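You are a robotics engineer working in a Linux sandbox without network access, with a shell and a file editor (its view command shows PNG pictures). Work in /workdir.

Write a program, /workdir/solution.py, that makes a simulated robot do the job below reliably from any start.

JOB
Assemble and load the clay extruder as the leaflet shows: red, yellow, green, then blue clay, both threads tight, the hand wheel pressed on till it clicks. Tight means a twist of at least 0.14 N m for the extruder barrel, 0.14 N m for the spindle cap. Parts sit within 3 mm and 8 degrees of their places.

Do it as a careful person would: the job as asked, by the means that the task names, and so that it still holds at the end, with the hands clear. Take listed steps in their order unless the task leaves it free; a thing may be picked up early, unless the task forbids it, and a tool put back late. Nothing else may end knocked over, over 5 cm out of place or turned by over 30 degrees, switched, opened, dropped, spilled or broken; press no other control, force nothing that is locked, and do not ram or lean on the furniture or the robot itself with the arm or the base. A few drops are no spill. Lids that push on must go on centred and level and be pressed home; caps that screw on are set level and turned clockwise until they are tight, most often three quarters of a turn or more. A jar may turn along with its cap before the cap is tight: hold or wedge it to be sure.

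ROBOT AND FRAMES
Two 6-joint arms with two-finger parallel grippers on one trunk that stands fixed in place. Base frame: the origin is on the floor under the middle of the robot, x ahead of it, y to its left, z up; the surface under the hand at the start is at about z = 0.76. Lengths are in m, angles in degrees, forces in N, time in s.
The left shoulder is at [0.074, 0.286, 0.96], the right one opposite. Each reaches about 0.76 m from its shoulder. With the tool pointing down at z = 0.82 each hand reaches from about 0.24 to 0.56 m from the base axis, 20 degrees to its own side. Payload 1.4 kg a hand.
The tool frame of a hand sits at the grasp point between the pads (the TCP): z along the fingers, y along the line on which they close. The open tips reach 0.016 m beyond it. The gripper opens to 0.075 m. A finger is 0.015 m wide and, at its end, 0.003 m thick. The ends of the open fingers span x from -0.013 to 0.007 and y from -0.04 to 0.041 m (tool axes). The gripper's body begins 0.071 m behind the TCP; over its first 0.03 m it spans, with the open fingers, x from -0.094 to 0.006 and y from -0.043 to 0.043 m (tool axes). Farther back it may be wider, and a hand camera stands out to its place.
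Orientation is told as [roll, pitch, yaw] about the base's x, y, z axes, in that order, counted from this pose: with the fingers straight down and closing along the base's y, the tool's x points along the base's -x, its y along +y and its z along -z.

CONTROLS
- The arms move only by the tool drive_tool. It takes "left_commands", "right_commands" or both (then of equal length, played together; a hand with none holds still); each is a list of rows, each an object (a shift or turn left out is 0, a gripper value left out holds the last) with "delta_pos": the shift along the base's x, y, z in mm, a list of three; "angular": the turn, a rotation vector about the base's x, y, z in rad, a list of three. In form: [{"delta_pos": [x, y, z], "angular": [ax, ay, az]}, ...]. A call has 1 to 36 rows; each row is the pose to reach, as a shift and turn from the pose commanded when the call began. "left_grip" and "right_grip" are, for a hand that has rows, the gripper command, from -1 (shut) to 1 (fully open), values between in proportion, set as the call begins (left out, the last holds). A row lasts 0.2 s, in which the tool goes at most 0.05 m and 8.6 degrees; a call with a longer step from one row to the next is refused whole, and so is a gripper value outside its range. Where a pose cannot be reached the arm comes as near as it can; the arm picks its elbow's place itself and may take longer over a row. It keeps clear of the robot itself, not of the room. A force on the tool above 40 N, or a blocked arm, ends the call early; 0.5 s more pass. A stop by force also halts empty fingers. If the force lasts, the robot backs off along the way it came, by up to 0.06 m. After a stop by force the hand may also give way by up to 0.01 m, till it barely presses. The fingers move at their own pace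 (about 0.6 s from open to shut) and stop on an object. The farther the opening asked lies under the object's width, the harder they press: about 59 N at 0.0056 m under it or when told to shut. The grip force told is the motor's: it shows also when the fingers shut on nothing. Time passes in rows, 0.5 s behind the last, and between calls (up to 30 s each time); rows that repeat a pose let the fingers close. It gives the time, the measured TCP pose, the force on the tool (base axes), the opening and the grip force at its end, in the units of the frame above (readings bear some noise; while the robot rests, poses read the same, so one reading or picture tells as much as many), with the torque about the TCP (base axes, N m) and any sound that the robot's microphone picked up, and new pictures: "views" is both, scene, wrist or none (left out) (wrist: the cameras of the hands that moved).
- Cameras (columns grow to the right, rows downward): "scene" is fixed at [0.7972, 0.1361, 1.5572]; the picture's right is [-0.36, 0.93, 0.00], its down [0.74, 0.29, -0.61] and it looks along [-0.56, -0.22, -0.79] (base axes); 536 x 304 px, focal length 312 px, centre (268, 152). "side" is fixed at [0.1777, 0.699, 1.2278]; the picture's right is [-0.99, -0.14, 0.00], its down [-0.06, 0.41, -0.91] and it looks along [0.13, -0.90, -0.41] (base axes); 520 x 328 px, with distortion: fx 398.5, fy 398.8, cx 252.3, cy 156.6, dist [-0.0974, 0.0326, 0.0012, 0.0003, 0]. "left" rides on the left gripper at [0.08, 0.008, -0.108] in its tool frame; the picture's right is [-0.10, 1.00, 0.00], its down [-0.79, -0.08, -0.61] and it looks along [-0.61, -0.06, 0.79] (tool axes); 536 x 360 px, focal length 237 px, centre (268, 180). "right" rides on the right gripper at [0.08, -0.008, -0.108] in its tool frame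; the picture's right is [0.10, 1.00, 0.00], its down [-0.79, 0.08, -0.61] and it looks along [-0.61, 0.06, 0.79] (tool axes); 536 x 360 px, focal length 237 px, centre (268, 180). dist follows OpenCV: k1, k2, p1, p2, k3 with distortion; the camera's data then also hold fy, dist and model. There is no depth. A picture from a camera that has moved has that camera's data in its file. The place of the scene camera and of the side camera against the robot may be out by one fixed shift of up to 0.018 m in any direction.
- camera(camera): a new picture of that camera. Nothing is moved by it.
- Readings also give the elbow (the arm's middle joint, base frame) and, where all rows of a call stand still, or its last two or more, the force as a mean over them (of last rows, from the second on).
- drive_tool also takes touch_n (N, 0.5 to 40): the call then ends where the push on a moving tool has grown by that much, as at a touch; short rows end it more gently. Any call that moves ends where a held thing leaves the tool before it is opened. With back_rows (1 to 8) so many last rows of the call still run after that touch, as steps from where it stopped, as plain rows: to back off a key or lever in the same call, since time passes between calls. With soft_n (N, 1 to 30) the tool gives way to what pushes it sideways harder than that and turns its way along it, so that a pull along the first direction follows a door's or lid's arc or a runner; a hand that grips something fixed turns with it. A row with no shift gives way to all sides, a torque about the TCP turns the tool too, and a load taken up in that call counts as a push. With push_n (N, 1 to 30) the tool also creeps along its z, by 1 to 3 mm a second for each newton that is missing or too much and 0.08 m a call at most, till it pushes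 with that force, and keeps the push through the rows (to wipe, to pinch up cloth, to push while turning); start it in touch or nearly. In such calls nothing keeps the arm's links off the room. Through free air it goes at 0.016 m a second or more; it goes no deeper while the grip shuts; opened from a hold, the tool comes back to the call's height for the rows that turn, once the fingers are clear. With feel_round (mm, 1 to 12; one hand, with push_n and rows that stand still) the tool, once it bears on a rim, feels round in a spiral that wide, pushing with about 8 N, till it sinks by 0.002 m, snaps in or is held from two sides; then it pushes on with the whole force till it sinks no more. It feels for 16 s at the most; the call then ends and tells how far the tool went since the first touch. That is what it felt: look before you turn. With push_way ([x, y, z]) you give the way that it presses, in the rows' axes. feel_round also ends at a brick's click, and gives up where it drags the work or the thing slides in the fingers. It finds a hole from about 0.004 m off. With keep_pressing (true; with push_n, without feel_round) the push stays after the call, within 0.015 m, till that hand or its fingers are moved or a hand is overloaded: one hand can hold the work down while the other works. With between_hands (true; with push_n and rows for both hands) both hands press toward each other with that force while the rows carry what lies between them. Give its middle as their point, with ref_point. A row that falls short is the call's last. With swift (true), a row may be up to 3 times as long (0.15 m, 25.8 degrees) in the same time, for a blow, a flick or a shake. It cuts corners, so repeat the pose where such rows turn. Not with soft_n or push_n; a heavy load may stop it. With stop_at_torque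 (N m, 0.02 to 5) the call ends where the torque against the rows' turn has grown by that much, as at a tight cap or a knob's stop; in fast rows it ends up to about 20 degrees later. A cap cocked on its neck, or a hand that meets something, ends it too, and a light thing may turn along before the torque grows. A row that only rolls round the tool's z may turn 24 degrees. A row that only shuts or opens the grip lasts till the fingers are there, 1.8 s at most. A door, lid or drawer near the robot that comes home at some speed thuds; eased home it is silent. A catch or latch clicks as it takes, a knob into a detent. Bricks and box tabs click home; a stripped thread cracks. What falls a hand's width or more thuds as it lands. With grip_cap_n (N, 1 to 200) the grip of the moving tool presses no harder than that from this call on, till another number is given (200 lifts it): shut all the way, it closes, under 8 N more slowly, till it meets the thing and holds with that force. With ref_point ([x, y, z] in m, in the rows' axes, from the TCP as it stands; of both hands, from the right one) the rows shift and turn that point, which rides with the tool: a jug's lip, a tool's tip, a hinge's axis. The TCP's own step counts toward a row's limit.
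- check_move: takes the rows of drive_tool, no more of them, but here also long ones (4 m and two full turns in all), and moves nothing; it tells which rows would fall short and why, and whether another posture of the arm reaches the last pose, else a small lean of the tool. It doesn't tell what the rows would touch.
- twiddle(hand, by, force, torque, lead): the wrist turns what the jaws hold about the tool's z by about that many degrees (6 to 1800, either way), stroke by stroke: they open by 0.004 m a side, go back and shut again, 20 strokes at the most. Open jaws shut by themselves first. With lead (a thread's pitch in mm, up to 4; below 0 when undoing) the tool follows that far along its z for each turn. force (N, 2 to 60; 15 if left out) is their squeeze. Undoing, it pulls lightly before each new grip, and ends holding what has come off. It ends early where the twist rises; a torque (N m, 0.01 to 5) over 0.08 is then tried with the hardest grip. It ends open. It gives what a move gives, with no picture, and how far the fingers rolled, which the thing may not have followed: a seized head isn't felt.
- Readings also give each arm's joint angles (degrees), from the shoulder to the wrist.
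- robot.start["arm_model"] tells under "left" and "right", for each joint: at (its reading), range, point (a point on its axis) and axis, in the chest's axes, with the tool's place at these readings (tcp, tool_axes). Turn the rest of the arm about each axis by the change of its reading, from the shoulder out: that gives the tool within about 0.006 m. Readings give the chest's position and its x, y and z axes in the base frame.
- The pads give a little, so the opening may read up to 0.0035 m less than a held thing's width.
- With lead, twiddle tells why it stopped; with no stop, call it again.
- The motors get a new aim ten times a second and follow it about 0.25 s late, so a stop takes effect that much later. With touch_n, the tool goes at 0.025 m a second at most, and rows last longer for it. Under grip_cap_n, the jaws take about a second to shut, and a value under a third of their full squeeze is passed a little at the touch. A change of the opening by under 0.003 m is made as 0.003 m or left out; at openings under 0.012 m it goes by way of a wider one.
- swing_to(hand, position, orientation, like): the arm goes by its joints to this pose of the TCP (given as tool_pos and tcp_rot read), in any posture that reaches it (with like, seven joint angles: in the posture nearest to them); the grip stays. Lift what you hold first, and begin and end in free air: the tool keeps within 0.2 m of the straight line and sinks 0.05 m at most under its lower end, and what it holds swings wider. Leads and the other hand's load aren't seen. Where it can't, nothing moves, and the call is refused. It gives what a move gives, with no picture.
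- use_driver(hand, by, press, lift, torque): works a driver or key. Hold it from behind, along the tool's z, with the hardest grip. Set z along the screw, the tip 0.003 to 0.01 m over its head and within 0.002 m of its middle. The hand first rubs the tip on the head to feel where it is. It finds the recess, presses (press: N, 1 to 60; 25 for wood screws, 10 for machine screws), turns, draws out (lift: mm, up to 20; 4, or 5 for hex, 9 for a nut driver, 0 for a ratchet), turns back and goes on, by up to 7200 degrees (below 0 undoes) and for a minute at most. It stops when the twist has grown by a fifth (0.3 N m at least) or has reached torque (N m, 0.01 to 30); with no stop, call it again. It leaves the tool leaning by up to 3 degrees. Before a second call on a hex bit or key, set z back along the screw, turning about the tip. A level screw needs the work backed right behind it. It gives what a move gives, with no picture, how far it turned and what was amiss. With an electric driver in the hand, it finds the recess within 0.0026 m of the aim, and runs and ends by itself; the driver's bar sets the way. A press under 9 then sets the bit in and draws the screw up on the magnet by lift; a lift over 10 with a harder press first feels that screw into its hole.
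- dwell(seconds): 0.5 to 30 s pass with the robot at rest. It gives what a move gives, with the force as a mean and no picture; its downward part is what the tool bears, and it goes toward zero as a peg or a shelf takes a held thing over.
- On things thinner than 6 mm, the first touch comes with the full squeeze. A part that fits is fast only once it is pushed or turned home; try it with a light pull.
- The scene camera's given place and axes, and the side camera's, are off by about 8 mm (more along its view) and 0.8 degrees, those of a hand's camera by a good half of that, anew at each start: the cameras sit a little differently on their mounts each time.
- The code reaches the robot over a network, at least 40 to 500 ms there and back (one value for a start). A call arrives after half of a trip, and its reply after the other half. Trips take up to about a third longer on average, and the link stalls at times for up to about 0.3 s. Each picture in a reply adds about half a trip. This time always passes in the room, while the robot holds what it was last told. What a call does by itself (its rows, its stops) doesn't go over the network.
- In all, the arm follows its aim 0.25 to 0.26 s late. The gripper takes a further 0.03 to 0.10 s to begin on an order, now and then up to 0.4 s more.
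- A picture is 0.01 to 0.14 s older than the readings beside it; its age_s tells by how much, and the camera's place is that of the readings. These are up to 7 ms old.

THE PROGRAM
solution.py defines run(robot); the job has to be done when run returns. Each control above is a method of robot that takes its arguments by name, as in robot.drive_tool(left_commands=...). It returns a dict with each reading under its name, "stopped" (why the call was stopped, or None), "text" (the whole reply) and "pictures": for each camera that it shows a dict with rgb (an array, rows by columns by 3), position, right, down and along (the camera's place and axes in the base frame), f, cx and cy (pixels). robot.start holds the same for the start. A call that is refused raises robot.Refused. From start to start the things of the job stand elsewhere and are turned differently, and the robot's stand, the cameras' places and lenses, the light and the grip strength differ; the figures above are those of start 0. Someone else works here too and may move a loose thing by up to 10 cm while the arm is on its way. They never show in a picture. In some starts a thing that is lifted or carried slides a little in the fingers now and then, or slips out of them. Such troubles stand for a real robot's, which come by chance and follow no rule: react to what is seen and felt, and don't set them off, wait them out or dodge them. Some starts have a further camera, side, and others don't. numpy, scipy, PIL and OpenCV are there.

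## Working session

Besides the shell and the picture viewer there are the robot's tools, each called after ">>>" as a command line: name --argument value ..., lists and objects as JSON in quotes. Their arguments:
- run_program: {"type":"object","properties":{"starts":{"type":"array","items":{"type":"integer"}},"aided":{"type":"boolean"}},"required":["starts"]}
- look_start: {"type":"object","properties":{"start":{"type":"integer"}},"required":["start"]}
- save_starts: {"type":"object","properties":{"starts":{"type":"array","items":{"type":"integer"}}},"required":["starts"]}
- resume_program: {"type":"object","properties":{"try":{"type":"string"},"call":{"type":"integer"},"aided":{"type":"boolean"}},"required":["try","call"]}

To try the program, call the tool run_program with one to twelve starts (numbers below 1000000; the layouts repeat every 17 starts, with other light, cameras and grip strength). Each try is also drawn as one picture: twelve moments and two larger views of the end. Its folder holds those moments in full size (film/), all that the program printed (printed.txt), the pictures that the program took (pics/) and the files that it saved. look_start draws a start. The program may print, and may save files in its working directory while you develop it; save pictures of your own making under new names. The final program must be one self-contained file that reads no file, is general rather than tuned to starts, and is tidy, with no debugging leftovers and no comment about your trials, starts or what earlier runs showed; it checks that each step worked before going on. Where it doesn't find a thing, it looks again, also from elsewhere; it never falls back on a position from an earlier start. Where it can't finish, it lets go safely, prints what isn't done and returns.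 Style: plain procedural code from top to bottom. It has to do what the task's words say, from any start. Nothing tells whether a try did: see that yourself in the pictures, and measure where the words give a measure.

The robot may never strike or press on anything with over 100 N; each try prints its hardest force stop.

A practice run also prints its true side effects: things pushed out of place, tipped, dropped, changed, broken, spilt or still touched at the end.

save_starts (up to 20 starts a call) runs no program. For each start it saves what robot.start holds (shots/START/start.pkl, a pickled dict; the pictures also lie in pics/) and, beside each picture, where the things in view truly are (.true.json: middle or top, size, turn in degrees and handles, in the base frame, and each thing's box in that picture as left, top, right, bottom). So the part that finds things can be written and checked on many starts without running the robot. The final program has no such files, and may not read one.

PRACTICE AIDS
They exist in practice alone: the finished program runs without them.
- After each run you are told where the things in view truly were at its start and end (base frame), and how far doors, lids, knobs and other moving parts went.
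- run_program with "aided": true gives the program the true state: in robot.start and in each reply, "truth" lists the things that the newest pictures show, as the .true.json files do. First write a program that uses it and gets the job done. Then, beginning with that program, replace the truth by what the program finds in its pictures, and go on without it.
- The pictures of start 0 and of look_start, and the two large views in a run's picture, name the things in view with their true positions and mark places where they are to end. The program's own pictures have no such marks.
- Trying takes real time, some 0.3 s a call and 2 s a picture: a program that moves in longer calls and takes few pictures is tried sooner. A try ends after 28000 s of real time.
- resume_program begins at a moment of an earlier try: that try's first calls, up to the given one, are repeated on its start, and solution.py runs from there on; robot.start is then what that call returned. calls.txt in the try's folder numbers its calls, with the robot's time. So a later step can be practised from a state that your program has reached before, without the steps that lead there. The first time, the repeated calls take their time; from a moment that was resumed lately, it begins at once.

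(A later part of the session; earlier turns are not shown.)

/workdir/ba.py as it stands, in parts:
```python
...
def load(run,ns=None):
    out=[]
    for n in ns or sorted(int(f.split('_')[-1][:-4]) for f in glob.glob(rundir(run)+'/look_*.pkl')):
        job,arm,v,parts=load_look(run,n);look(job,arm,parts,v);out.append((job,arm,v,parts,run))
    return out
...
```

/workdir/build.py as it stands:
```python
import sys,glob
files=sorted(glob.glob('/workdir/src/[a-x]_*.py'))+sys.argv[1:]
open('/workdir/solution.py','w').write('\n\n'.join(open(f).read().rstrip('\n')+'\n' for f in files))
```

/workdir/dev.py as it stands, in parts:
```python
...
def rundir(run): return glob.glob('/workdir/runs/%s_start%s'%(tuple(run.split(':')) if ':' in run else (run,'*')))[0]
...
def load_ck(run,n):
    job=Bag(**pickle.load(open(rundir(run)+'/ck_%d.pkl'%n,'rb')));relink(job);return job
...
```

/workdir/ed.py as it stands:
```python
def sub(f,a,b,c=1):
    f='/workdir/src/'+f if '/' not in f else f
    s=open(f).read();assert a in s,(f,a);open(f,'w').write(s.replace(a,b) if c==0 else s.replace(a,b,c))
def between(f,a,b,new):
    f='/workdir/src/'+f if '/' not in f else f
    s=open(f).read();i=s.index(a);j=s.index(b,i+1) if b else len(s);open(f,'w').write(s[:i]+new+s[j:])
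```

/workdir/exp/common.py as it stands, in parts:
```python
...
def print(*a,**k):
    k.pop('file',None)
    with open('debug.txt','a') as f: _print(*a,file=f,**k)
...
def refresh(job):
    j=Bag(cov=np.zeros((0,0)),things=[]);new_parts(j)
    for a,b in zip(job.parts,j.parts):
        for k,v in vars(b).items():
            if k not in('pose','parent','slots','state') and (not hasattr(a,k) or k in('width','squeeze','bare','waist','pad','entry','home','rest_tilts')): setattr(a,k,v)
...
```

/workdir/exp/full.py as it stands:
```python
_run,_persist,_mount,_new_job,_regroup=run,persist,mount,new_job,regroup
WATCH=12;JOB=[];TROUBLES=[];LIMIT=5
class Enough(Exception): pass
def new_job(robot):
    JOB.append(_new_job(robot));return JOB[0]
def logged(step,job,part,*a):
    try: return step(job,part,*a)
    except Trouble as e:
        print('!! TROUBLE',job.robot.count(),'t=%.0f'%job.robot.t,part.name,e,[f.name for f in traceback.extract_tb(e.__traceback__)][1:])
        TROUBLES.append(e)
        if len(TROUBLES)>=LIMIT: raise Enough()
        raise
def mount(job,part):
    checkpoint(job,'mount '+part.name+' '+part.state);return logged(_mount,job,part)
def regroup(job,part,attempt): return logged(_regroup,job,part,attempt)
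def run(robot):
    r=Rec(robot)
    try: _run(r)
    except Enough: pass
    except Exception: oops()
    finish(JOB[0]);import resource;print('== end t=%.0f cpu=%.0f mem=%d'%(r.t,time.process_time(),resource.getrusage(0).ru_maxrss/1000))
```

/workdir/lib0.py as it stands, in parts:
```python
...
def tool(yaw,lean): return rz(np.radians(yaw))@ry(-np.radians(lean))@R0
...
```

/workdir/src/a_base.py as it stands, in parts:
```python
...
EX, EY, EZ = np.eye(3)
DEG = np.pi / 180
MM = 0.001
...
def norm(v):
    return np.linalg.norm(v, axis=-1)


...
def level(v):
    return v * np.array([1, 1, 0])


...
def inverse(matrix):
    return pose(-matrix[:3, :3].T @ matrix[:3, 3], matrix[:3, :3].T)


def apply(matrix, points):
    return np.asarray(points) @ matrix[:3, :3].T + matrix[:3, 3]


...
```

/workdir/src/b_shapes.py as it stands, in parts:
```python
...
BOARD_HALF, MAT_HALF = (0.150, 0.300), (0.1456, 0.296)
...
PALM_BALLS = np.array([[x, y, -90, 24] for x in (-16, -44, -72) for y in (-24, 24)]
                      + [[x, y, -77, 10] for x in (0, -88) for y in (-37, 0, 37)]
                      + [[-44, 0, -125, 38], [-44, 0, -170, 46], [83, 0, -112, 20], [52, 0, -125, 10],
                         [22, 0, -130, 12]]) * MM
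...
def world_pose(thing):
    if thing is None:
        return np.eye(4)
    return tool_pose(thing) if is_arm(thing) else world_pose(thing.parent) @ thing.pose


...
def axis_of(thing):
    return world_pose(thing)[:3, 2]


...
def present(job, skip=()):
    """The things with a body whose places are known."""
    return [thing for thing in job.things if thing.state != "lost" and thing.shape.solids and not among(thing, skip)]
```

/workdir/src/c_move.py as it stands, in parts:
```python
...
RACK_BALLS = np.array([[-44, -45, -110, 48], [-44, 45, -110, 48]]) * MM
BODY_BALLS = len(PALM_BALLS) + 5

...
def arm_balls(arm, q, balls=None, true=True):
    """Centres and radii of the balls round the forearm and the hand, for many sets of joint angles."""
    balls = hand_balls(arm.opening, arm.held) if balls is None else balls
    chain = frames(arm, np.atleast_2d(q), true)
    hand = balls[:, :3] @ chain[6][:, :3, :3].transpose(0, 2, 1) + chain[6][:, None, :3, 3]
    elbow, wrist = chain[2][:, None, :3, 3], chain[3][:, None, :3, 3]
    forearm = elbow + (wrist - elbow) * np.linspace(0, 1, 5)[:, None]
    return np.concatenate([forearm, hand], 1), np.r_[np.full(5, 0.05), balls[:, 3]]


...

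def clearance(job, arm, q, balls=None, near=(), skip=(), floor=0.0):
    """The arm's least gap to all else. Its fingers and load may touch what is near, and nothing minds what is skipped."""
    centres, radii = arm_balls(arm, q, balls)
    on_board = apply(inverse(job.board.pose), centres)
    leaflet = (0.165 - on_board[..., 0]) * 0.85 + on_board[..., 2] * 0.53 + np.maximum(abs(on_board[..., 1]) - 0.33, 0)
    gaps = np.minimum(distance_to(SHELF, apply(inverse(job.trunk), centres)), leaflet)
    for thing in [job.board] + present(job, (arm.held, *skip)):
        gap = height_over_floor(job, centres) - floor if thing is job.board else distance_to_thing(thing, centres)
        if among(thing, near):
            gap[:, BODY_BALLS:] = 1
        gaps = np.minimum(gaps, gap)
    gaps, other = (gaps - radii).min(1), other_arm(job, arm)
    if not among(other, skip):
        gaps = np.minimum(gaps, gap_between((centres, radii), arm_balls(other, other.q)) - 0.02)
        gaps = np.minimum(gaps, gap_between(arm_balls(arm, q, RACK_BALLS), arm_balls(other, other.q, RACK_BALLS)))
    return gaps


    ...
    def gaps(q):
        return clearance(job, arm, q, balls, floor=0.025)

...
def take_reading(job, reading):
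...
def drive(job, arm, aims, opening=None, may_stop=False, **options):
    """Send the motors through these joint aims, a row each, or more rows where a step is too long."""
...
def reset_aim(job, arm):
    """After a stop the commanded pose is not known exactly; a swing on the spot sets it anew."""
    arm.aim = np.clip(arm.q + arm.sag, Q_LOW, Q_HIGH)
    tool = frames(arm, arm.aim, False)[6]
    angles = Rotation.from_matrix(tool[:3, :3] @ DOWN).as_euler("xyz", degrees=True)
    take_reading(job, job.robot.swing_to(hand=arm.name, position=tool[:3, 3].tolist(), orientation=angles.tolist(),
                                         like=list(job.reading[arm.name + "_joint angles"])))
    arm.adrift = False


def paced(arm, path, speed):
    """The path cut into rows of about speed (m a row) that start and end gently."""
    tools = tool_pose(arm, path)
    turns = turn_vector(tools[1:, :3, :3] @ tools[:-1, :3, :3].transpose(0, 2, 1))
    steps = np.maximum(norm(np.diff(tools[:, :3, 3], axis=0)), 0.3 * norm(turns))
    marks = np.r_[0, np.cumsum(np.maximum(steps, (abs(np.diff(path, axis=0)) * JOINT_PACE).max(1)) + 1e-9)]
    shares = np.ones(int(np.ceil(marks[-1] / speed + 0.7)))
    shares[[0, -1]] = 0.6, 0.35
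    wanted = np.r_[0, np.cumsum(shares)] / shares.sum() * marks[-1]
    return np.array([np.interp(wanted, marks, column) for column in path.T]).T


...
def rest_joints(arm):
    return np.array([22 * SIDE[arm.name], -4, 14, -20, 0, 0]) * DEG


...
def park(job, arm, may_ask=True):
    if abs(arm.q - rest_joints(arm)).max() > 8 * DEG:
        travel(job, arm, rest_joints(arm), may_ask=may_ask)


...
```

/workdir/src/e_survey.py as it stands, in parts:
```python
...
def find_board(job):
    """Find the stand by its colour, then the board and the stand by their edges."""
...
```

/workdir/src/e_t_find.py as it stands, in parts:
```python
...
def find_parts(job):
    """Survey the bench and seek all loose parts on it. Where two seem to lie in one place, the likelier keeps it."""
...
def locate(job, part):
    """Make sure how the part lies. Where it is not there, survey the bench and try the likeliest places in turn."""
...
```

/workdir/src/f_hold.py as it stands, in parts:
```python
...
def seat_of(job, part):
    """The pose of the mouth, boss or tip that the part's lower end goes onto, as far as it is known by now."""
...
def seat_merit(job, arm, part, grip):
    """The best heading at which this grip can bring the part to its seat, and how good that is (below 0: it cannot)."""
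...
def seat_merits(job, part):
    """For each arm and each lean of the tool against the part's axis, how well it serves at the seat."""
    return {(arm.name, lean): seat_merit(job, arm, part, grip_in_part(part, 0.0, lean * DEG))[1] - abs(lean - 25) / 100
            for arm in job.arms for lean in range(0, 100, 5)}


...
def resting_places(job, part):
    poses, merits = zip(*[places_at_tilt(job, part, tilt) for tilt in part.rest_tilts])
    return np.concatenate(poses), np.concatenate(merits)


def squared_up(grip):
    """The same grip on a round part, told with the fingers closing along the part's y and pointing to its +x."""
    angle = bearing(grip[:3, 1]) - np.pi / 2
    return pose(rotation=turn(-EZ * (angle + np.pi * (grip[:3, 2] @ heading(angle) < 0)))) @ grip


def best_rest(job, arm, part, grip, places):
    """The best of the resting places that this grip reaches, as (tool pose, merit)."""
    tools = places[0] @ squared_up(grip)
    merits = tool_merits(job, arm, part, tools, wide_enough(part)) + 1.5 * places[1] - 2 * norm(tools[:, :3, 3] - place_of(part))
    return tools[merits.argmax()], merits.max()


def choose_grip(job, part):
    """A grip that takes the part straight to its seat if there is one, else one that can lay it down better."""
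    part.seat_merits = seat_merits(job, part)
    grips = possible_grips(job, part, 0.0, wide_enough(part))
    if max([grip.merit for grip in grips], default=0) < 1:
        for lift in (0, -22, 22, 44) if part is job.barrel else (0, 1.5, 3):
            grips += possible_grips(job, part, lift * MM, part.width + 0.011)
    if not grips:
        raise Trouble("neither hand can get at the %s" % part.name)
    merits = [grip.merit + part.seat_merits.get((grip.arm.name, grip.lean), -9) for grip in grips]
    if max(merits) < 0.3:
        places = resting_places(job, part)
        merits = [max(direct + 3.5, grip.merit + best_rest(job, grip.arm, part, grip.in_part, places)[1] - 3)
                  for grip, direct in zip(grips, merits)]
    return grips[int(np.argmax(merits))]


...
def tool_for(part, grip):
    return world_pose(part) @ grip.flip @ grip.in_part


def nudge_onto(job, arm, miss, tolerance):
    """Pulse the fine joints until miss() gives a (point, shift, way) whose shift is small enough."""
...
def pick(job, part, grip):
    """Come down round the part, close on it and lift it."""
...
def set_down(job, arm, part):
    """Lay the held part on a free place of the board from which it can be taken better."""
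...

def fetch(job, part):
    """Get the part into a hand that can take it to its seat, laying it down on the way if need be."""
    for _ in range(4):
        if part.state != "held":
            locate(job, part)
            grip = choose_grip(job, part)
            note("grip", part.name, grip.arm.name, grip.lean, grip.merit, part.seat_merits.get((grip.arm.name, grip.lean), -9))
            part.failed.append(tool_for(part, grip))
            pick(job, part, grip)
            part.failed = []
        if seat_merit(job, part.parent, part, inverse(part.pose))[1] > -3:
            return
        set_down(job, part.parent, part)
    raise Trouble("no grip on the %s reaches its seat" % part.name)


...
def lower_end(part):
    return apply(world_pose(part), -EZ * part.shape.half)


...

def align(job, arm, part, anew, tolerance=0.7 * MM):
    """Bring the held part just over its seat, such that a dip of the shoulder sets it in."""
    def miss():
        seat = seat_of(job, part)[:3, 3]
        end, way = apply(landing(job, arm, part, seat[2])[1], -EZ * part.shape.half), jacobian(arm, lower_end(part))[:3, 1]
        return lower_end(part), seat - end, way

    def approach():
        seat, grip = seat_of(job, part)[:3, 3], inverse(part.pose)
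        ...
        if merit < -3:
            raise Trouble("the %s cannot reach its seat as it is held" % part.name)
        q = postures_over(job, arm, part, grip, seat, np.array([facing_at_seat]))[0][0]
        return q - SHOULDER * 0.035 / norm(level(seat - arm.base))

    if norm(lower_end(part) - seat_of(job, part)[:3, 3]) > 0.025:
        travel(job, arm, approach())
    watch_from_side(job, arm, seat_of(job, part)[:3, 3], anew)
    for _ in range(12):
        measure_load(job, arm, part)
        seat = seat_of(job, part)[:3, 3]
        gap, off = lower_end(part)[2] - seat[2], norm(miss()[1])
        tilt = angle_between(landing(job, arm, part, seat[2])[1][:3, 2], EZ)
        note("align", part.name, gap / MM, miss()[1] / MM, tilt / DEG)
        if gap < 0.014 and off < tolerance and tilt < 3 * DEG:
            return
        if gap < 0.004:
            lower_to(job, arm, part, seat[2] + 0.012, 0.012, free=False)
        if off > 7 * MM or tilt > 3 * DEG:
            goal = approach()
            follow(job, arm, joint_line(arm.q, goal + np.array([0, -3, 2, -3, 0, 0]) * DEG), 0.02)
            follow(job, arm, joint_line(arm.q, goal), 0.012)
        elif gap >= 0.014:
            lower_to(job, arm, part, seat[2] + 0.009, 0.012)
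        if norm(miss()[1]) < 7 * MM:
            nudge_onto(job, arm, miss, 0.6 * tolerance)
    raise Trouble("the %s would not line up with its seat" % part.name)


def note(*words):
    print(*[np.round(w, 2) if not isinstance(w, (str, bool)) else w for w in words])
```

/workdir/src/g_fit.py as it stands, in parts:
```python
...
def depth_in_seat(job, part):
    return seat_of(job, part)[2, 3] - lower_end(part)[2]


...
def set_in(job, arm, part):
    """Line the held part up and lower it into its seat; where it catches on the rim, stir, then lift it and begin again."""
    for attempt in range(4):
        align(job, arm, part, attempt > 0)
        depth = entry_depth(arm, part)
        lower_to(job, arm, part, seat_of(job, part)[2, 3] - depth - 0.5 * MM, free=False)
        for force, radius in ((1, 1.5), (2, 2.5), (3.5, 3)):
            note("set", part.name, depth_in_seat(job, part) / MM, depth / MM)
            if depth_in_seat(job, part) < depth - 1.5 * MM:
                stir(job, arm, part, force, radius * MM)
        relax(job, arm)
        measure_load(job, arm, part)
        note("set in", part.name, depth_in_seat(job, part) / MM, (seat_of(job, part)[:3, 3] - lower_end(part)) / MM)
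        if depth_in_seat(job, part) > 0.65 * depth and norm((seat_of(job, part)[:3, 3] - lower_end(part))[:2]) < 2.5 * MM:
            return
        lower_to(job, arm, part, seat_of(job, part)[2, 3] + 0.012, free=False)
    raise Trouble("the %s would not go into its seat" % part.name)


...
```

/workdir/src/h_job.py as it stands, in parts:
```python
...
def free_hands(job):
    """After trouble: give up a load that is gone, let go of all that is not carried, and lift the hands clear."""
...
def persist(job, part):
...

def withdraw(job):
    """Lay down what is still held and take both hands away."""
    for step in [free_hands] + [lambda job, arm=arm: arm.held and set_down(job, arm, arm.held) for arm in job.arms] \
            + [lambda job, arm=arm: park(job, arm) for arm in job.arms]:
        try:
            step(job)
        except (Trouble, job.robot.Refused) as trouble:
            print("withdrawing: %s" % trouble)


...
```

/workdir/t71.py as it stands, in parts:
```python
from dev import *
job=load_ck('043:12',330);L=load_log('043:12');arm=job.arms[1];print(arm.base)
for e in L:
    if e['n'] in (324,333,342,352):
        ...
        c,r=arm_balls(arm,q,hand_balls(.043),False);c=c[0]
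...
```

```bash
cd /workdir && cat > t72.py <<'E'
import glob,json,numpy as np
for S in range(17):
    out={}
    for f in sorted(glob.glob('/workdir/shots/%d/pics/*.true.json'%S)):
        for t in json.load(open(f))['things']: out[(t['name'],tuple(t['centre']))]=t
    T=list(out.values());st=[t for t in T if t['name']=='extruder stand'][0];b=np.array(st['centre'])-[.05,0,0]
    s=''
    for t in T:
        if any(w in t['name'] for w in('die','barrel','pellet','piston','cap','wheel')):
            c=np.array(t['centre'])-b;tilt=t.get('tilt',0)
            edge=min(.15-abs(c[0]),.3-abs(c[1]))
            lying=20<tilt<160 or (3<tilt<177 and 'barrel' not in t['name'] and 'cap' not in t['name'])
            if edge<(.055 if 'barrel' in t['name'] else .04 if 'cap' in t['name'] else .025) : s+=' | %s (%.0f,%.0f) z%.0f tilt %s yaw %s'%(t['name'].split()[-1],c[0]*1e3,c[1]*1e3,t['centre'][2]*1e3,tilt,t.get('yaw'))
    print(S,b[:2].round(3),s)
E
python t72.py; python - <<'E'
import json,glob
for f in glob.glob('/workdir/shots/9/pics/*scene.true.json'):
    for t in json.load(open(f))['things']: print(t['name'],t['centre'],t.get('size'),t.get('tilt'),t.get('yaw'))
E
```

```text
0 [ 0.37 -0.04]  | die (-158,104) z769 tilt 25 yaw 131.0 | pellet (-161,-214) z771 tilt 20 yaw -98.0 | barrel (24,264) z788 tilt 95 yaw -78.0 | cap (50,-339) z774 tilt 107 yaw 170.0 | wheel (96,-292) z782 tilt 0 yaw -34.0
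1 [ 0.47 -0.04]  | pellet (-60,-283) z778 tilt 0 yaw -35.0 | barrel (-154,161) z783 tilt 89 yaw 153.0 | cap (-119,-14) z783 tilt 107 yaw 116.0 | wheel (-136,-204) z782 tilt 0 yaw -124.0
2 [ 0.47 -0.04]  | pellet (-128,78) z778 tilt 0 yaw -41.0 | barrel (-81,254) z788 tilt 95 yaw 161.0
3 [ 0.47 -0.04]  | die (19,305) z770 tilt 37 yaw 169.0 | pellet (-1,-314) z769 tilt 0 yaw 68.0 | cap (82,-270) z783 tilt 107 yaw -149.0
4 [ 0.52 -0.04]  | pellet (-162,106) z770 tilt 90 yaw 89.0 | cap (-137,-32) z779 tilt 116 yaw 161.0 | wheel (-132,-216) z782 tilt 0 yaw 115.0
5 [0.37 0.01]  | die (-165,112) z765 tilt 0 yaw 2.0 | pellet (-133,-118) z778 tilt 0 yaw -19.0 | piston (-139,200) z776 tilt 0 yaw 71.0
6 [0.52 0.06]  | die (-132,223) z774 tilt 0 yaw 81.0 | pellet (54,-287) z778 tilt 0 yaw 1.0 | pellet (-161,-167) z772 tilt 26 yaw 39.0
7 [0.37 0.01]  | pellet (137,-271) z778 tilt 0 yaw -163.0 | pellet (-139,64) z778 tilt 0 yaw -131.0 | pellet (-131,-122) z778 tilt 0 yaw -56.0 | piston (18,311) z770 tilt 22 yaw 77.0
8 [0.37 0.01]  | piston (-163,163) z767 tilt 0 yaw -97.0 | barrel (105,246) z788 tilt 95 yaw 93.0 | cap (136,-351) z774 tilt 107 yaw -122.0 | wheel (-59,-319) z777 tilt 56 yaw 178.0
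9 [0.42 0.06]  | die (-162,36) z765 tilt 0 yaw 103.0 | piston (18,278) z776 tilt 0 yaw -11.0 | barrel (-115,273) z786 tilt 96 yaw -22.0 | cap (-140,-173) z780 tilt 112 yaw -160.0 | wheel (115,-275) z782 tilt 0 yaw 142.0
10 [0.42 0.01]  | piston (-58,283) z776 tilt 0 yaw 60.0 | wheel (-69,-288) z782 tilt 0 yaw -65.0
11 [ 0.42 -0.04]  | pellet (-171,-203) z770 tilt 90 yaw 90.0 | piston (-159,131) z770 tilt 90 yaw 90.0 | barrel (-116,261) z787 tilt 96 yaw 82.0 | cap (24,-287) z777 tilt 97 yaw 101.0
12 [ 0.37 -0.04]  | die (-156,-137) z770 tilt 30 yaw 159.0 | pellet (-144,-232) z778 tilt 0 yaw -136.0 | piston (25,280) z776 tilt 0 yaw -86.0 | barrel (-42,317) z782 tilt 89 yaw 54.0 | cap (9,-295) z777 tilt 97 yaw -159.0
13 [0.37 0.01]  | pellet (108,-281) z778 tilt 0 yaw -5.0 | barrel (-32,266) z786 tilt 97 yaw 166.0 | cap (-120,-222) z783 tilt 107 yaw 68.0 | wheel (-53,-284) z782 tilt 0 yaw -128.0
14 [ 0.47 -0.04]  | pellet (-126,-130) z778 tilt 0 yaw 104.0 | piston (-15,316) z770 tilt 90 yaw 0.0 | barrel (-110,185) z788 tilt 95 yaw 71.0
15 [0.47 0.06]  | pellet (-140,-193) z778 tilt 0 yaw -66.0 | pellet (-162,46) z769 tilt 0 yaw -25.0 | piston (-160,3) z770 tilt 90 yaw -94.0 | barrel (-122,201) z786 tilt 97 yaw -97.0
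16 [ 0.37 -0.04]  | pellet (-131,-58) z778 tilt 0 yaw 5.0 | piston (-134,211) z776 tilt 0 yaw 115.0 | wheel (-93,-275) z782 tilt 0 yaw -177.0
brass die [0.258, 0.096, 0.765] [0.022, 0.022, 0.011] 0 103.0
clay pellet [0.315, 0.082, 0.778] [0.019, 0.019, 0.018] 0 132.0
clay pellet [0.431, -0.212, 0.778] [0.019, 0.019, 0.018] 0 166.0
clay pellet [0.4, -0.167, 0.778] [0.019, 0.019, 0.018] 0 119.0
clay pellet [0.429, -0.107, 0.778] [0.019, 0.019, 0.018] 0 50.0
piston [0.438, 0.338, 0.776] [0.02, 0.02, 0.014] 0 -11.0
extruder barrel [0.305, 0.333, 0.786] [0.044, 0.044, 0.108] 96 -22.0
spindle cap [0.28, -0.113, 0.78] [0.04, 0.04, 0.072] 112 -160.0
hand wheel [0.535, -0.215, 0.782] [0.044, 0.044, 0.026] 0 142.0
extruder board [0.42, 0.06, 0.764] [0.6, 0.3, 0.009] 0 -90.0
extruder stand [0.47, 0.06, 0.799] [0.12, 0.1, 0.06] 0 -90.0
extruder leaflet [0.697, 0.004, 0.893] [0.42, 0.193, 0.265] 0 -94.0
```

```bash
cd /workdir && grep -h "MOVED" runs/043_start*/debug.txt | grep -v offcut | cut -c1-150 | head -70
```

```text
  MOVED 82 t=179 extruder barrel [0.359, 0.198, 0.794] 96 nearest old [0.304 0.221 0.787]
  MOVED 88 t=192 extruder barrel [0.358, 0.199, 0.788] 95 nearest old [0.359 0.198 0.794]
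  MOVED 372 t=783 piston [0.32, 0.198, 0.779] 92 nearest old [0.261 0.091 0.77 ]
  MOVED 48 t=104 brass die [0.308, -0.277, 0.774] 0 nearest old [ 0.31  -0.279  0.823]
  MOVED 110 t=227 extruder barrel [0.369, 0.26, 0.788] 95 nearest old [0.348 0.261 0.786]
  MOVED 311 t=663 clay bead [0.46, -0.042, 0.459] 0 nearest old [ 0.395 -0.042  0.459]
  MOVED 311 t=663 clay bead [0.395, -0.102, 0.459] 0 nearest old [ 0.395 -0.042  0.459]
  MOVED 450 t=901 spindle cap [0.451, 0.22, 0.785] 110 nearest old [0.496 0.169 0.783]
  MOVED 86 t=142 extruder barrel [0.371, 0.205, 0.788] 95 nearest old [0.391 0.209 0.788]
  MOVED 452 t=712 clay pellet [0.427, -0.112, 0.778] 0 nearest old [ 0.428 -0.112  0.823]
  MOVED 54 t=131 extruder barrel [0.492, 0.258, 0.788] 96 nearest old [0.475 0.256 0.788]
  MOVED 453 t=912 spindle cap [0.432, -0.23, 0.789] 105 nearest old [ 0.506 -0.341  0.774]
  MOVED 460 t=929 spindle cap [0.431, -0.23, 0.783] 107 nearest old [ 0.432 -0.23   0.789]
  MOVED 151 t=300 spindle cap [0.27, -0.016, 0.036] 0 nearest old [ 0.28  -0.113  0.78 ]
  MOVED 698 t=1433 clay bead [0.345, -0.102, 0.459] 0 nearest old [ 0.345 -0.042  0.459]
  MOVED 698 t=1433 clay bead [0.345, -0.162, 0.459] 0 nearest old [ 0.345 -0.102  0.459]
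```

```bash
cd /workdir && for s in 15 5 8 11; do echo "--- $s"; awk '/mount cap/{f=1} /turning/{if(f)exit} f' runs/043_start$s/debug.txt | grep -v "^  look" | cut -c1-120 | grep "align\|grip\|TROUBLE\|set in"; done
```

```text
--- 15
grip cap left -100 1.35 -9
grip cap left 70 1.67 0.54
align cap 32.14 [ 2.59  3.31 -0.  ] 0.96
align cap 9.98 [-1.79  0.09 -0.  ] 1.25
align cap 8.52 [-1.92 -0.18 -0.  ] 0.57
align cap 6.68 [0.2  1.41 0.  ] 0.61
align cap 4.15 [ 0.33 -2.44 -0.  ] 0.42
align cap 7.51 [-0.47  0.63 -0.  ] 0.49
align cap 7.94 [-0.39  1.3   0.  ] 0.58
align cap 7.59 [-0.73 -0.17 -0.  ] 0.38
align cap 7.59 [-1.34 -2.01 -0.  ] 0.14
align cap 8.8 [-0.21  1.88 -0.  ] 0.49
align cap 5.48 [ 1.27  0.06 -0.  ] 0.46
align cap 8.52 [-0.31  0.76  0.  ] 0.37
!! TROUBLE 565 t=1063 cap the cap would not line up with its seat ['mount', 'set_in', 'align']
align cap 31.35 [-0.58 -1.2   0.  ] 0.67
align cap 8.37 [-0.22 -0.28 -0.  ] 0.69
set in cap 5.9 [-0.22  0.25  5.9 ]
--- 5
grip cap right 90 0.68 0.35
align cap 31.88 [-2.24  2.4   0.  ] 2.11
align cap 2.43 [-0.81 -0.1   0.  ] 2.65
align cap 15.74 [-1.78 -0.27 -0.  ] 2.67
align cap 5.01 [-1.   -0.33 -0.  ] 2.66
align cap 5.07 [-1.07 -0.12 -0.  ] 2.89
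align cap 4.91 [-1.36 -0.09  0.  ] 5.11
align cap 30.36 [-1.85  1.52  0.  ] 3.15
align cap 32.92 [-1.35  0.58  0.  ] 0.3
align cap 10.29 [-0.9  -0.51 -0.  ] 0.31
align cap 9.84 [-0.27 -0.6  -0.  ] 0.43
set in cap 5.43 [-0.13 -0.16  5.43]
--- 8
grip cap right 110 1.84 -9
grip cap right 70 1.67 0.54
align cap 27.11 [-2.46  0.45  0.  ] 0.51
align cap 0.31 [-1.85 -2.65 -0.  ] 0.42
align cap 11.38 [-0.5  -0.44  0.  ] 0.88
set in cap 5.55 [-0.79 -0.49  5.55]
--- 11
grip cap right 80 1.24 0.44
align cap 26.78 [0.61 2.5  0.  ] 0.68
align cap 14.39 [-2.16 -1.42  0.  ] 0.67
align cap 6.45 [-1.13 -1.11 -0.  ] 1.12
align cap 4.17 [0.68 0.66 0.  ] 0.74
align cap 6.58 [-0.83 -0.76  0.  ] 1.3
align cap 5.49 [-0.83 -0.27 -0.  ] 1.23
align cap 5.49 [-0.07 -0.55  0.  ] 1.38
set in cap 5.45 [0.06 0.13 5.45]
```

```bash
cd /workdir && cat ed.py && cat > /tmp/p.py <<'E'
from ed import *
sub('src/f_hold.py','''    for _ in range(12):
        measure_load''','''    for attempt in range(12):
        measure_load''')
sub('src/f_hold.py','if gap < 0.014 and off < tolerance and tilt < 3 * DEG:','if gap < 0.014 and off < (0.7 + 0.02 * attempt ** 2) * MM and tilt < 3 * DEG:')
sub('src/f_hold.py','def align(job, arm, part, anew, tolerance=0.7 * MM):','def align(job, arm, part, anew):')
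sub('src/f_hold.py','nudge_onto(job, arm, miss, 0.6 * tolerance)','nudge_onto(job, arm, miss, 0.42 * MM)')
sub('src/g_fit.py','''        if depth_in_seat(job, part) > 0.65 * depth and norm((seat_of(job, part)[:3, 3] - lower_end(part))[:2]) < 2.5 * MM:
''','''        off_centre = norm(level(seat_of(job, part)[:3, 3] - lower_end(part)))
        if depth_in_seat(job, part) > (0.65 - 0.08 * attempt) * depth and off_centre < 2.5 * MM:
''')
sub('src/c_move.py','''def clearance(job''','''def distance_to_rod(a, b, points):
    shares = np.clip(((points - a) * (b - a)).sum(-1) / norm(b - a) ** 2, 0, 1)
    return norm(points - a - shares[..., None] * (b - a))


def clearance(job''')
sub('src/c_move.py','''    for thing in [job.board] + present(job, (arm.held, *skip)):
''','''    upper_arm = distance_to_rod(arm.base - EZ * 0.03, centres[:, :1], centres[:, FOREARM_BALLS:]) - 0.064
    gaps[:, FOREARM_BALLS:] = np.minimum(gaps[:, FOREARM_BALLS:], upper_arm)
    for thing in [job.board] + present(job, (arm.held, *skip)):
''')
sub('src/c_move.py','BODY_BALLS = len(PALM_BALLS) + 5','FOREARM_BALLS = 5\nBODY_BALLS = FOREARM_BALLS + len(PALM_BALLS)')
sub('src/c_move.py','np.linspace(0, 1, 5)[:, None]','np.linspace(0, 1, FOREARM_BALLS)[:, None]')
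sub('src/c_move.py','np.r_[np.full(5, 0.05), balls[:, 3]]','np.r_[np.full(FOREARM_BALLS, 0.05), balls[:, 3]]')
between('src/c_move.py','    take_reading(job, job.robot.swing_to(','def paced','''    try:
        take_reading(job, job.robot.swing_to(hand=arm.name, position=tool[:3, 3].tolist(), orientation=angles.tolist(),
                                             like=list(job.reading[arm.name + "_joint angles"])))
        arm.adrift = False
    except job.robot.Refused:
        drive(job, arm, [arm.aim], may_stop=True)


''')
E
PYTHONPATH=. python /tmp/p.py; sed -n '/^def reset_aim/,/^def paced/p' src/c_move.py; OMP_NUM_THREADS=1 python t71.py; OMP_NUM_THREADS=1 python - <<'E'
from dev import *
job=load_ck('043:12',330)
for a in job.arms: print(clearance(job,a,rest_joints(a),skip=job.arms))
E
```

```text
def sub(f,a,b,c=1):
    f='/workdir/src/'+f if '/' not in f else f
    s=open(f).read();assert a in s,(f,a);open(f,'w').write(s.replace(a,b) if c==0 else s.replace(a,b,c))
def between(f,a,b,new):
    f='/workdir/src/'+f if '/' not in f else f
    s=open(f).read();i=s.index(a);j=s.index(b,i+1) if b else len(s);open(f,'w').write(s[:i]+new+s[j:])
def reset_aim(job, arm):
    """After a stop the commanded pose is not known exactly; a swing on the spot sets it anew."""
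    arm.aim = np.clip(arm.q + arm.sag, Q_LOW, Q_HIGH)
    tool = frames(arm, arm.aim, False)[6]
    angles = Rotation.from_matrix(tool[:3, :3] @ DOWN).as_euler("xyz", degrees=True)
    try:
        take_reading(job, job.robot.swing_to(hand=arm.name, position=tool[:3, 3].tolist(), orientation=angles.tolist(),
                                             like=list(job.reading[arm.name + "_joint angles"])))
        arm.adrift = False
    except job.robot.Refused:
        drive(job, arm, [arm.aim], may_stop=True)


def paced(arm, path, speed):
[ 0.0603 -0.3     0.96  ]
324 [  9. -14.  59. -55.   8.  17.] axis gap 0.062 19 [ 0.1407 -0.3161  0.9346] upper 0.0486 19 0.0 shelf 0.033 [-0.0003]
333 [  1. -11.  57. -52.   9.  15.] axis gap 0.0604 19 [ 0.1374 -0.3228  0.9408] upper 0.0445 19 0.0 shelf 0.0404 [-0.0012]
342 [ 12. -17.  58. -57.   0.  13.] axis gap 0.0674 19 [ 0.147  -0.3114  0.9392] upper 0.052 19 0.0 shelf 0.0448 [0.0052]
352 [ 10. -11.  56. -56.   5.   3.] axis gap 0.0654 19 [ 0.1446 -0.2861  0.9394] upper 0.0486 19 0.0 shelf 0.0477 [0.0034]
[0.0699]
[0.0668]
```

```bash
cd /workdir && cat > /tmp/p.py <<'E'
from ed import *
sub('src/c_move.py','''    except job.robot.Refused:
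        drive(job, arm, [arm.aim], may_stop=True)
''','''    except job.robot.Refused as refusal:
        print("the %s arm goes on by its readings: %s" % (arm.name, refusal))
''')
between('src/f_hold.py','def choose_grip','    part.seat_merits = seat','''def choose_grip(job, part, to_seat):
    """A grip that takes the part straight to its seat if that is wanted and can be, else one that lays it down well."""
''')
sub('src/f_hold.py','''    merits = [grip.merit + part.seat_merits.get((grip.arm.name, grip.lean), -9) for grip in grips]
''','''    direct = part.seat_merits if to_seat else {}
    merits = [grip.merit + direct.get((grip.arm.name, grip.lean), -9) for grip in grips]
''')
sub('src/f_hold.py','''max(direct + 3.5, grip.merit''','''max(merit + 3.5, grip.merit''')
sub('src/f_hold.py','for grip, direct in zip(grips, merits)','for grip, merit in zip(grips, merits)')
between('src/f_hold.py','def fetch','        if seat_merit(job, part.parent','''def take_up(job, part, to_seat=True):
    """Find the part and lift it. A grip that fails is avoided the next time."""
    for arm in job.arms:
        if arm.held is not None:
            set_down(job, arm, arm.held)
    locate(job, part)
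    grip = choose_grip(job, part, to_seat)
    note("grip", part.name, grip.arm.name, grip.lean, grip.merit, part.seat_merits.get((grip.arm.name, grip.lean), -9))
    part.failed.append(tool_for(part, grip))
    pick(job, part, grip)
    part.failed = []


def fetch(job, part):
    """Get the part into a hand that can take it to its seat, laying it down on the way if need be."""
    for _ in range(4):
        if part.state != "held":
            take_up(job, part)
''')
between('src/h_job.py','def withdraw',None,'''def may_roll_off(job, part):
    """Whether the part lies on its side across or beyond the board's edge that is next to the bench's edge."""
    on_board = apply(inverse(job.board.pose) @ world_pose(part), part.shape.balls[:, :3])
    return part.state == "loose" and abs(axis_of(part)[2]) < 0.6 and on_board[:, 0].min() < 0.008 - BOARD_HALF[0]


def secure(job, part):
    """Lay a part that may roll off the bench farther in, before the work shakes the board."""
    for _ in range(3):
        try:
            if may_roll_off(job, part):
                take_up(job, part, to_seat=False)
            if part.state == "held":
                set_down(job, part.parent, part)
            return
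        except (Trouble, job.robot.Refused) as trouble:
            print("%s: %s" % (part.name, trouble))
            free_hands(job)


def withdraw(job):
    """Lay down what is still held and take both hands away."""
    for attempt in range(3):
        try:
            free_hands(job)
            for arm in job.arms:
                if arm.held is not None and attempt < 2:
                    set_down(job, arm, arm.held)
            for arm in job.arms:
                park(job, arm)
            return
        except (Trouble, job.robot.Refused) as trouble:
            print("withdrawing: %s" % trouble)


def run(robot):
    job = new_job(robot)
    waiting = list(job.parts)
    try:
        find_board(job)
        find_parts(job)
        for part in reversed(waiting[2:]):
            secure(job, part)
        while waiting:
            persist(job, waiting[0])
            print("%s is in place" % waiting.pop(0).name)
    except (Trouble, robot.Refused) as trouble:
        print("%s; not done: %s" % (trouble, ", ".join(part.name for part in waiting)))
    withdraw(job)
''')
sub('exp/full.py','WATCH=12','WATCH=20')
E
PYTHONPATH=. python /tmp/p.py; cat src/d_see.py
```

```text
# ---------------------------------------------------------------- pictures

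TO_FEATURES = np.array([[0.3, 0.55, 0.15], [2.0, -2.0, 0], [0, -2.0, 2.0]], np.float32)
CHANNELS = {"mat": (0.15, 1, 1), "red": (0.3, 1, 1), "yellow": (0.3, 1, 1), "green": (0.3, 1, 1), "blue": (0.3, 1, 1),
            "die": (0.5, 1, 1)}
PIXEL_NOISE, PIXEL_BIAS = 1.0, np.array([0.2, 0.2, 0.6])
NEAR, FAR = (4, 3, 2, 2), (9, 7, 5, 4, 3, 2, 2)


def new_view(job, arm, picture):
    """A hand camera's picture as brightness and two colour differences, with the camera's likely pose."""
    note_joints(job, arm, ideal_joints(arm, camera_pose(picture) @ inverse(arm.mount)), 0.3 * DEG)
    rgb = np.asarray(picture["rgb"], np.float32)
    view = Bag(arm=arm, rgb=rgb, image=cv2.GaussianBlur(rgb, (0, 0), 0.6) @ TO_FEATURES.T, f=picture["f"],
               centre=np.array([picture["cx"], picture["cy"]]), camera=world_pose(arm.camera))
    mask = np.zeros(rgb.shape[:2], np.uint8)
    fingers = FINGER_PIECES + EY * arm.opening / 2
    palm = [(x, y, z) for x in (-0.094, 0.007) for y in (-0.05, 0.05) for z in (-0.062, -0.09)]
    for corners in [*fingers, *(fingers * [1, -1, 1]), palm]:
        pixels = project(view, corners, arm.camera.pose)
        cv2.fillConvexPoly(mask, cv2.convexHull(np.round(pixels).astype(np.int32)), 1)
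    view.free = cv2.dilate(mask, np.ones((7, 7), np.uint8)) == 0
    return view


def take_view(job, arm):
    return new_view(job, arm, job.robot.camera(camera=arm.name)["pictures"][arm.name])


def project(view, points, camera=None):
    local = apply(inverse(view.camera if camera is None else camera), points)
    return local[..., :2] / np.maximum(local[..., 2:], 1e-3) * view.f + view.centre


def ray(view, pixels):
    pixels = (np.asarray(pixels, float) - view.centre) / view.f
    return unit(np.concatenate([pixels, np.ones(pixels.shape[:-1] + (1,))], -1) @ view.camera[:3, :3].T)


def on_level(view, pixels, z):
    rays = ray(view, pixels)
    return view.camera[:3, 3] + rays * (z - view.camera[2, 3]) / np.minimum(rays[..., 2:], -1e-3)


def in_frame(view, pixels, border=4):
    return ((pixels > border) & (pixels < np.array(view.free.shape[::-1]) - border - 1)).all(-1)


def sight_share(job, eye, points, skip=(), margin=1.5 * MM):
    """How much of the way from the eye to each point is not barred by the robot and the known things."""
    shares = free_share(SHELF, apply(inverse(job.trunk), eye), apply(inverse(job.trunk), points), margin)
    for thing in present(job, skip) + [arm for arm in job.arms if not among(arm, skip)]:
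        back = inverse(world_pose(thing))
        solids = hand_solids(thing.opening) if is_arm(thing) else thing.shape.solids
        shares = np.minimum(shares, free_share(solids, apply(back, eye), apply(back, points), margin))
    return shares


def hidden(job, eye, points, skip=(), margin=1.5 * MM):
    return sight_share(job, eye, points, skip, margin) < 1


def shape_edges(thing, matrix, eye):
    """The edges that the thing would show to the eye if it stood alone at this pose."""
    eye = apply(inverse(matrix), eye)
    if is_arm(thing):
        return placed(matrix, finger_edges(thing.opening))
    if thing.shape is MAT:
        return placed(matrix, square_edge(*MAT_HALF, 0, 70))
    edges = stand_edges(eye) if thing.shape is STAND else np.vstack([turned_edges(o, eye) for o in thing.shape.outlines])
    return placed(matrix, edges[free_share(thing.shape.solids, eye, edges[:, :3], -0.6 * MM) == 1])


def edge_pixels(view, edges, camera):
    """Where edges lie in the picture, and their normals there."""
    pixels = project(view, edges[:, :3], camera)
    tangents = unit(project(view, edges[:, :3] + 1e-4 * edges[:, 3:], camera) - pixels)
    return pixels, tangents[:, ::-1] * [1, -1]


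def find_edges(view, pixels, normals, reach, channels):
    """For each pixel, how far along its normal the likeliest edge lies, and how strong that is."""
    if not len(pixels):
        return np.zeros(0), np.zeros(0)
    steps = np.arange(-reach - 1, reach + 1.1, 0.5)
    profile = 0
    for aside in (-1, 0, 1):
        grid = (pixels + aside * normals[:, ::-1] * [1, -1])[:, None] + steps[:, None] * normals[:, None]
        profile = profile + cv2.remap(view.image, grid.astype(np.float32), None, cv2.INTER_LINEAR,
                                      borderMode=cv2.BORDER_REPLICATE) / 3
    slope = norm((profile[:, 2:] - profile[:, :-2]) * channels)
    peaks = (slope[:, 1:-1] >= slope[:, :-2]) & (slope[:, 1:-1] > slope[:, 2:])
    merit = peaks * np.sqrt(slope[:, 1:-1]) * np.exp(-0.5 * (steps[2:-2] / (0.7 * reach)) ** 2)
    best, rows = merit.argmax(1) + 1, np.arange(len(pixels))
    a, b, c = slope[rows, best - 1], slope[rows, best], slope[rows, best + 1]
    offsets = steps[best + 1] + 0.5 * np.clip(0.5 * (a - c) / np.minimum(a - 2 * b + c, -1e-6), -1, 1)
    return offsets, b * (merit.max(1) > 0)


def seen_edges(job, view, thing, matrix, camera):
    edges = shape_edges(thing, matrix, camera[:3, 3])
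    edges = edges[in_frame(view, project(view, edges[:, :3], camera))]
    hand, back = [view.arm, view.arm.held], world_pose(thing) @ inverse(matrix)
    covered = hidden(job, apply(back, camera[:3, 3]), apply(back, edges[:, :3]), [thing] + hand)
    others = [one for one in job.things + job.arms if one is thing or not among(one, hand)]
    return edges[~covered & ~hidden(job, view.camera[:3, 3], apply(view.camera @ inverse(camera), edges[:, :3]), others)]


def match_edges(view, edges, camera, reach, channels):
    """Match edges to the picture. A shift d of point i moves it pull[i] @ d pixels toward its match;
    all matches may share a small bias in place and size."""
    pixels, normals = edge_pixels(view, edges, camera)
    depth = (edges[:, :3] - camera[:3, 3]) @ camera[:3, 2]
    offsets, strength = find_edges(view, pixels, normals, reach, channels)
    pull = np.c_[normals * view.f, -(normals * (pixels - view.centre)).sum(1)] / depth[:, None] @ camera[:3, :3].T
    weights = np.clip((strength - 1.5) / 6, 0, 1)
    hits = (weights * np.exp(-0.5 * (offsets / 0.8) ** 2)).sum()
    spread = pixels - pixels.sum(0) / max(len(pixels), 1)
    swell = (normals * spread).sum(1) / np.sqrt((spread ** 2).sum() / max(len(pixels), 1) + 1)
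    return Bag(points=edges[:, :3], pull=pull, offsets=offsets, weights=weights, hits=hits, support=hits / (len(edges) + 3),
               bias=np.c_[normals, swell] * PIXEL_BIAS)


def new_fit(job, view, things):
    """The poses of the camera and the things, and the ways in which they may be off, each scaled to 1."""
    bodies = [view.arm.camera] + list(things)
    poses = [world_pose(body) for body in bodies]
    rows = np.vstack([sensitivity(job, body, matrix[:3, 3]) for body, matrix in zip(bodies, poses)])
    root = np.linalg.cholesky(rows @ job.cov @ rows.T + np.eye(len(rows)) * 1e-10)
    return Bag(things=things, start=poses, root=root, gain=np.linalg.solve(root, rows @ job.cov).T)


def refine(job, view, fit, reaches, guess=None):
    """Move the camera and the things, as far as their doubt allows, till their edges meet the picture's."""
    guess = np.zeros(len(fit.root)) if guess is None else guess
    for reach in (*reaches, None):
        camera, *poses = [twisted(m, twist) for m, twist in zip(fit.start, (fit.root @ guess).reshape(-1, 6))]
        matches = [match_edges(view, seen_edges(job, view, thing, matrix, camera), camera, reach or 2,
                               CHANNELS.get(thing.name, (1, 1, 1))) for thing, matrix in zip(fit.things, poses)]
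        if reach is None:
            hits, count = sum(m.hits for m in matches), sum(len(m.points) for m in matches)
            return Bag(gain=fit.gain, guess=guess, cov=np.linalg.inv(information)[:len(guess), :len(guess)], camera=camera, poses=poses,
                       matches=matches, hits=hits, support=hits / (count + 3))
        rows = np.vstack([np.c_[m.pull, np.cross(m.points - matrix[:3, 3], m.pull)] @ fit.root[6 * i + 6:6 * i + 12]
                          - np.c_[m.pull, np.cross(m.points - camera[:3, 3], m.pull)] @ fit.root[:6]
                          for i, (m, matrix) in enumerate(zip(matches, poses))])
        offsets, weights = np.concatenate([m.offsets for m in matches]), np.concatenate([m.weights for m in matches])
        rows = np.hstack([rows, block_diag(*[m.bias for m in matches])])
        step = np.zeros(rows.shape[1])
        for scale in np.geomspace(max(reach / 2, 0.5), max(reach / 5, 0.5), 5):
            trust = weights / (1 + ((offsets - rows @ step) / scale) ** 2) ** 1.5 / PIXEL_NOISE ** 2
            information = rows.T @ (rows * trust[:, None]) + np.eye(len(step))
            step = np.linalg.solve(information, rows.T @ (trust * offsets) - np.r_[guess, np.zeros(3 * len(matches))])
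        guess = guess + step[:len(guess)]


def accept(job, view, fit):
    correct(job, fit.gain @ fit.guess)
    job.cov = job.cov - fit.gain @ (np.eye(len(fit.cov)) - fit.cov) @ fit.gain.T
    view.camera = world_pose(view.arm.camera)


def edge_maps(view, channels, free=True):
    """How much each pixel looks like an edge, for eight directions of the edge's normal."""
    image = cv2.GaussianBlur(view.image * np.float32(channels), (0, 0), 0.6)
    across, down = (cv2.Sobel(image, cv2.CV_32F, *order, scale=1 / 8) for order in ((1, 0), (0, 1)))
    aa, ad, dd = (across * across).sum(-1), (across * down).sum(-1), (down * down).sum(-1)
    maps = []
    for angle in np.arange(8) * np.pi / 8:
        c, s = float(np.cos(angle)), float(np.sin(angle))
        along = np.sqrt(np.maximum(c * c * aa + 2 * c * s * ad + s * s * dd, 0))
        strength = np.maximum(along - np.sqrt(np.maximum(aa + dd - along * along, 0)) - 1, 0)
        maps.append(strength / (strength + 4) * (view.free | (not free)))
    return np.array(maps, np.float32)


def softened(maps, blur):
    """Edge maps that draw from farther off, with clutter damped and a blank border."""
    maps = [cv2.GaussianBlur(layer, (0, 0), blur) - 0.8 * cv2.GaussianBlur(layer, (0, 0), 3 * blur) for layer in maps]
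    return np.pad(maps, ((0, 0), (1, 1), (1, 1)))


def edge_merit(maps, pixels, normals):
    bins = np.round(bearing(normals) * 8 / np.pi).astype(int) % 8
    index = np.clip(np.round(pixels).astype(int) + 1, 0, np.array(maps.shape[:0:-1]) - 1)
    return maps[bins, index[..., 1], index[..., 0]].sum(-1)


def search(job, view, fit, blurs):
    """Fit from far off: sift many guesses by their edges, then refine the best few."""
    camera, size = fit.start[0], len(fit.root)
    maps = [edge_maps(view, CHANNELS.get(thing.name, (1, 1, 1)), not is_arm(thing)) for thing in fit.things]
    edges = [shape_edges(thing, matrix, camera[:3, 3]) for thing, matrix in zip(fit.things, fit.start[1:])]
    edges = [rows[in_frame(view, project(view, rows[:, :3], camera), -40)] for rows in edges]
    edges = [rows[::1 + len(rows) // 90] for rows in edges]
    guesses = job.random.normal(size=(3000, size)) * 1.2
    for stage, blur in enumerate(blurs):
        twists, merit = (guesses @ fit.root.T).reshape(len(guesses), -1, 6), 0
        axes = turn(twists[:, 0, 3:]) @ camera[:3, :3]
        for i, (layers, rows, matrix) in enumerate(zip(maps, edges, fit.start[1:]), 1):
            points = (rows[:, :3] - matrix[:3, 3]) @ turn(-twists[:, i, 3:])
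            local = (points + (matrix[:3, 3] + twists[:, i, :3] - camera[:3, 3] - twists[:, 0, :3])[:, None]) @ axes
            pixels = local[..., :2] / np.maximum(local[..., 2:], 1e-3) * view.f + view.centre
            merit = merit + edge_merit(softened(layers, blur), pixels, edge_pixels(view, rows, camera)[1])
        best = guesses[np.argsort(-merit)[:50]]
        guesses = np.repeat(best, 30, 0) + job.random.normal(size=(1500, size)) * 0.35 * 0.67 ** stage
    fits = [refine(job, view, fit, FAR[2:] if blurs[0] > 4 else NEAR, guess) for guess in (*best[:16:4], None)]
    return max(fits, key=lambda one: one.support + 0.002 * (one.hits - 0.5 * one.guess @ one.guess))
```

```bash
cd /workdir && python build.py exp/common.py exp/full.py && OMP_NUM_THREADS=1 python - <<'E'
from dev import *
for run,n in (('043:9',None),('043:11',None),('043:15',None),('043:12',None),('043:8',None)):
    n=min(int(f.split('_')[-1][:-4]) for f in glob.glob(rundir(run)+'/ck_*.pkl'))
    job=load_ck(run,n);refresh(job)
    for p in job.parts[2:]:
        if may_roll_off(job,p):
            t=time.time();g=choose_grip(job,p,False);tool,m=best_rest(job,g.arm,p,g.in_part,resting_places(job,p))
            rest=tool@inverse(squared_up(g.in_part))
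            print(run,p.name,g.arm.name,g.lean,round(g.merit,2),round(m,2),apply(inverse(job.board.pose),rest[:3,3]),rest[:3,2],round(time.time()-t,1))
E
```

```text
043:9 cap right -110 1.78 6.28 [-0.1    -0.24    0.0139] [ 0.4782 -0.8282 -0.2924] 3.0
043:11 yellow right -100 1.44 6.94 [-0.1    -0.24    0.0093] [-1.  0.  0.] 12.9
043:11 piston right -95 0.67 6.37 [-0.1    -0.2     0.0098] [-0.866  0.5    0.   ] 3.2
043:15 piston left -80 0.85 6.61 [-0.1     0.12    0.0098] [-0.9659  0.2588  0.    ] 4.3
```

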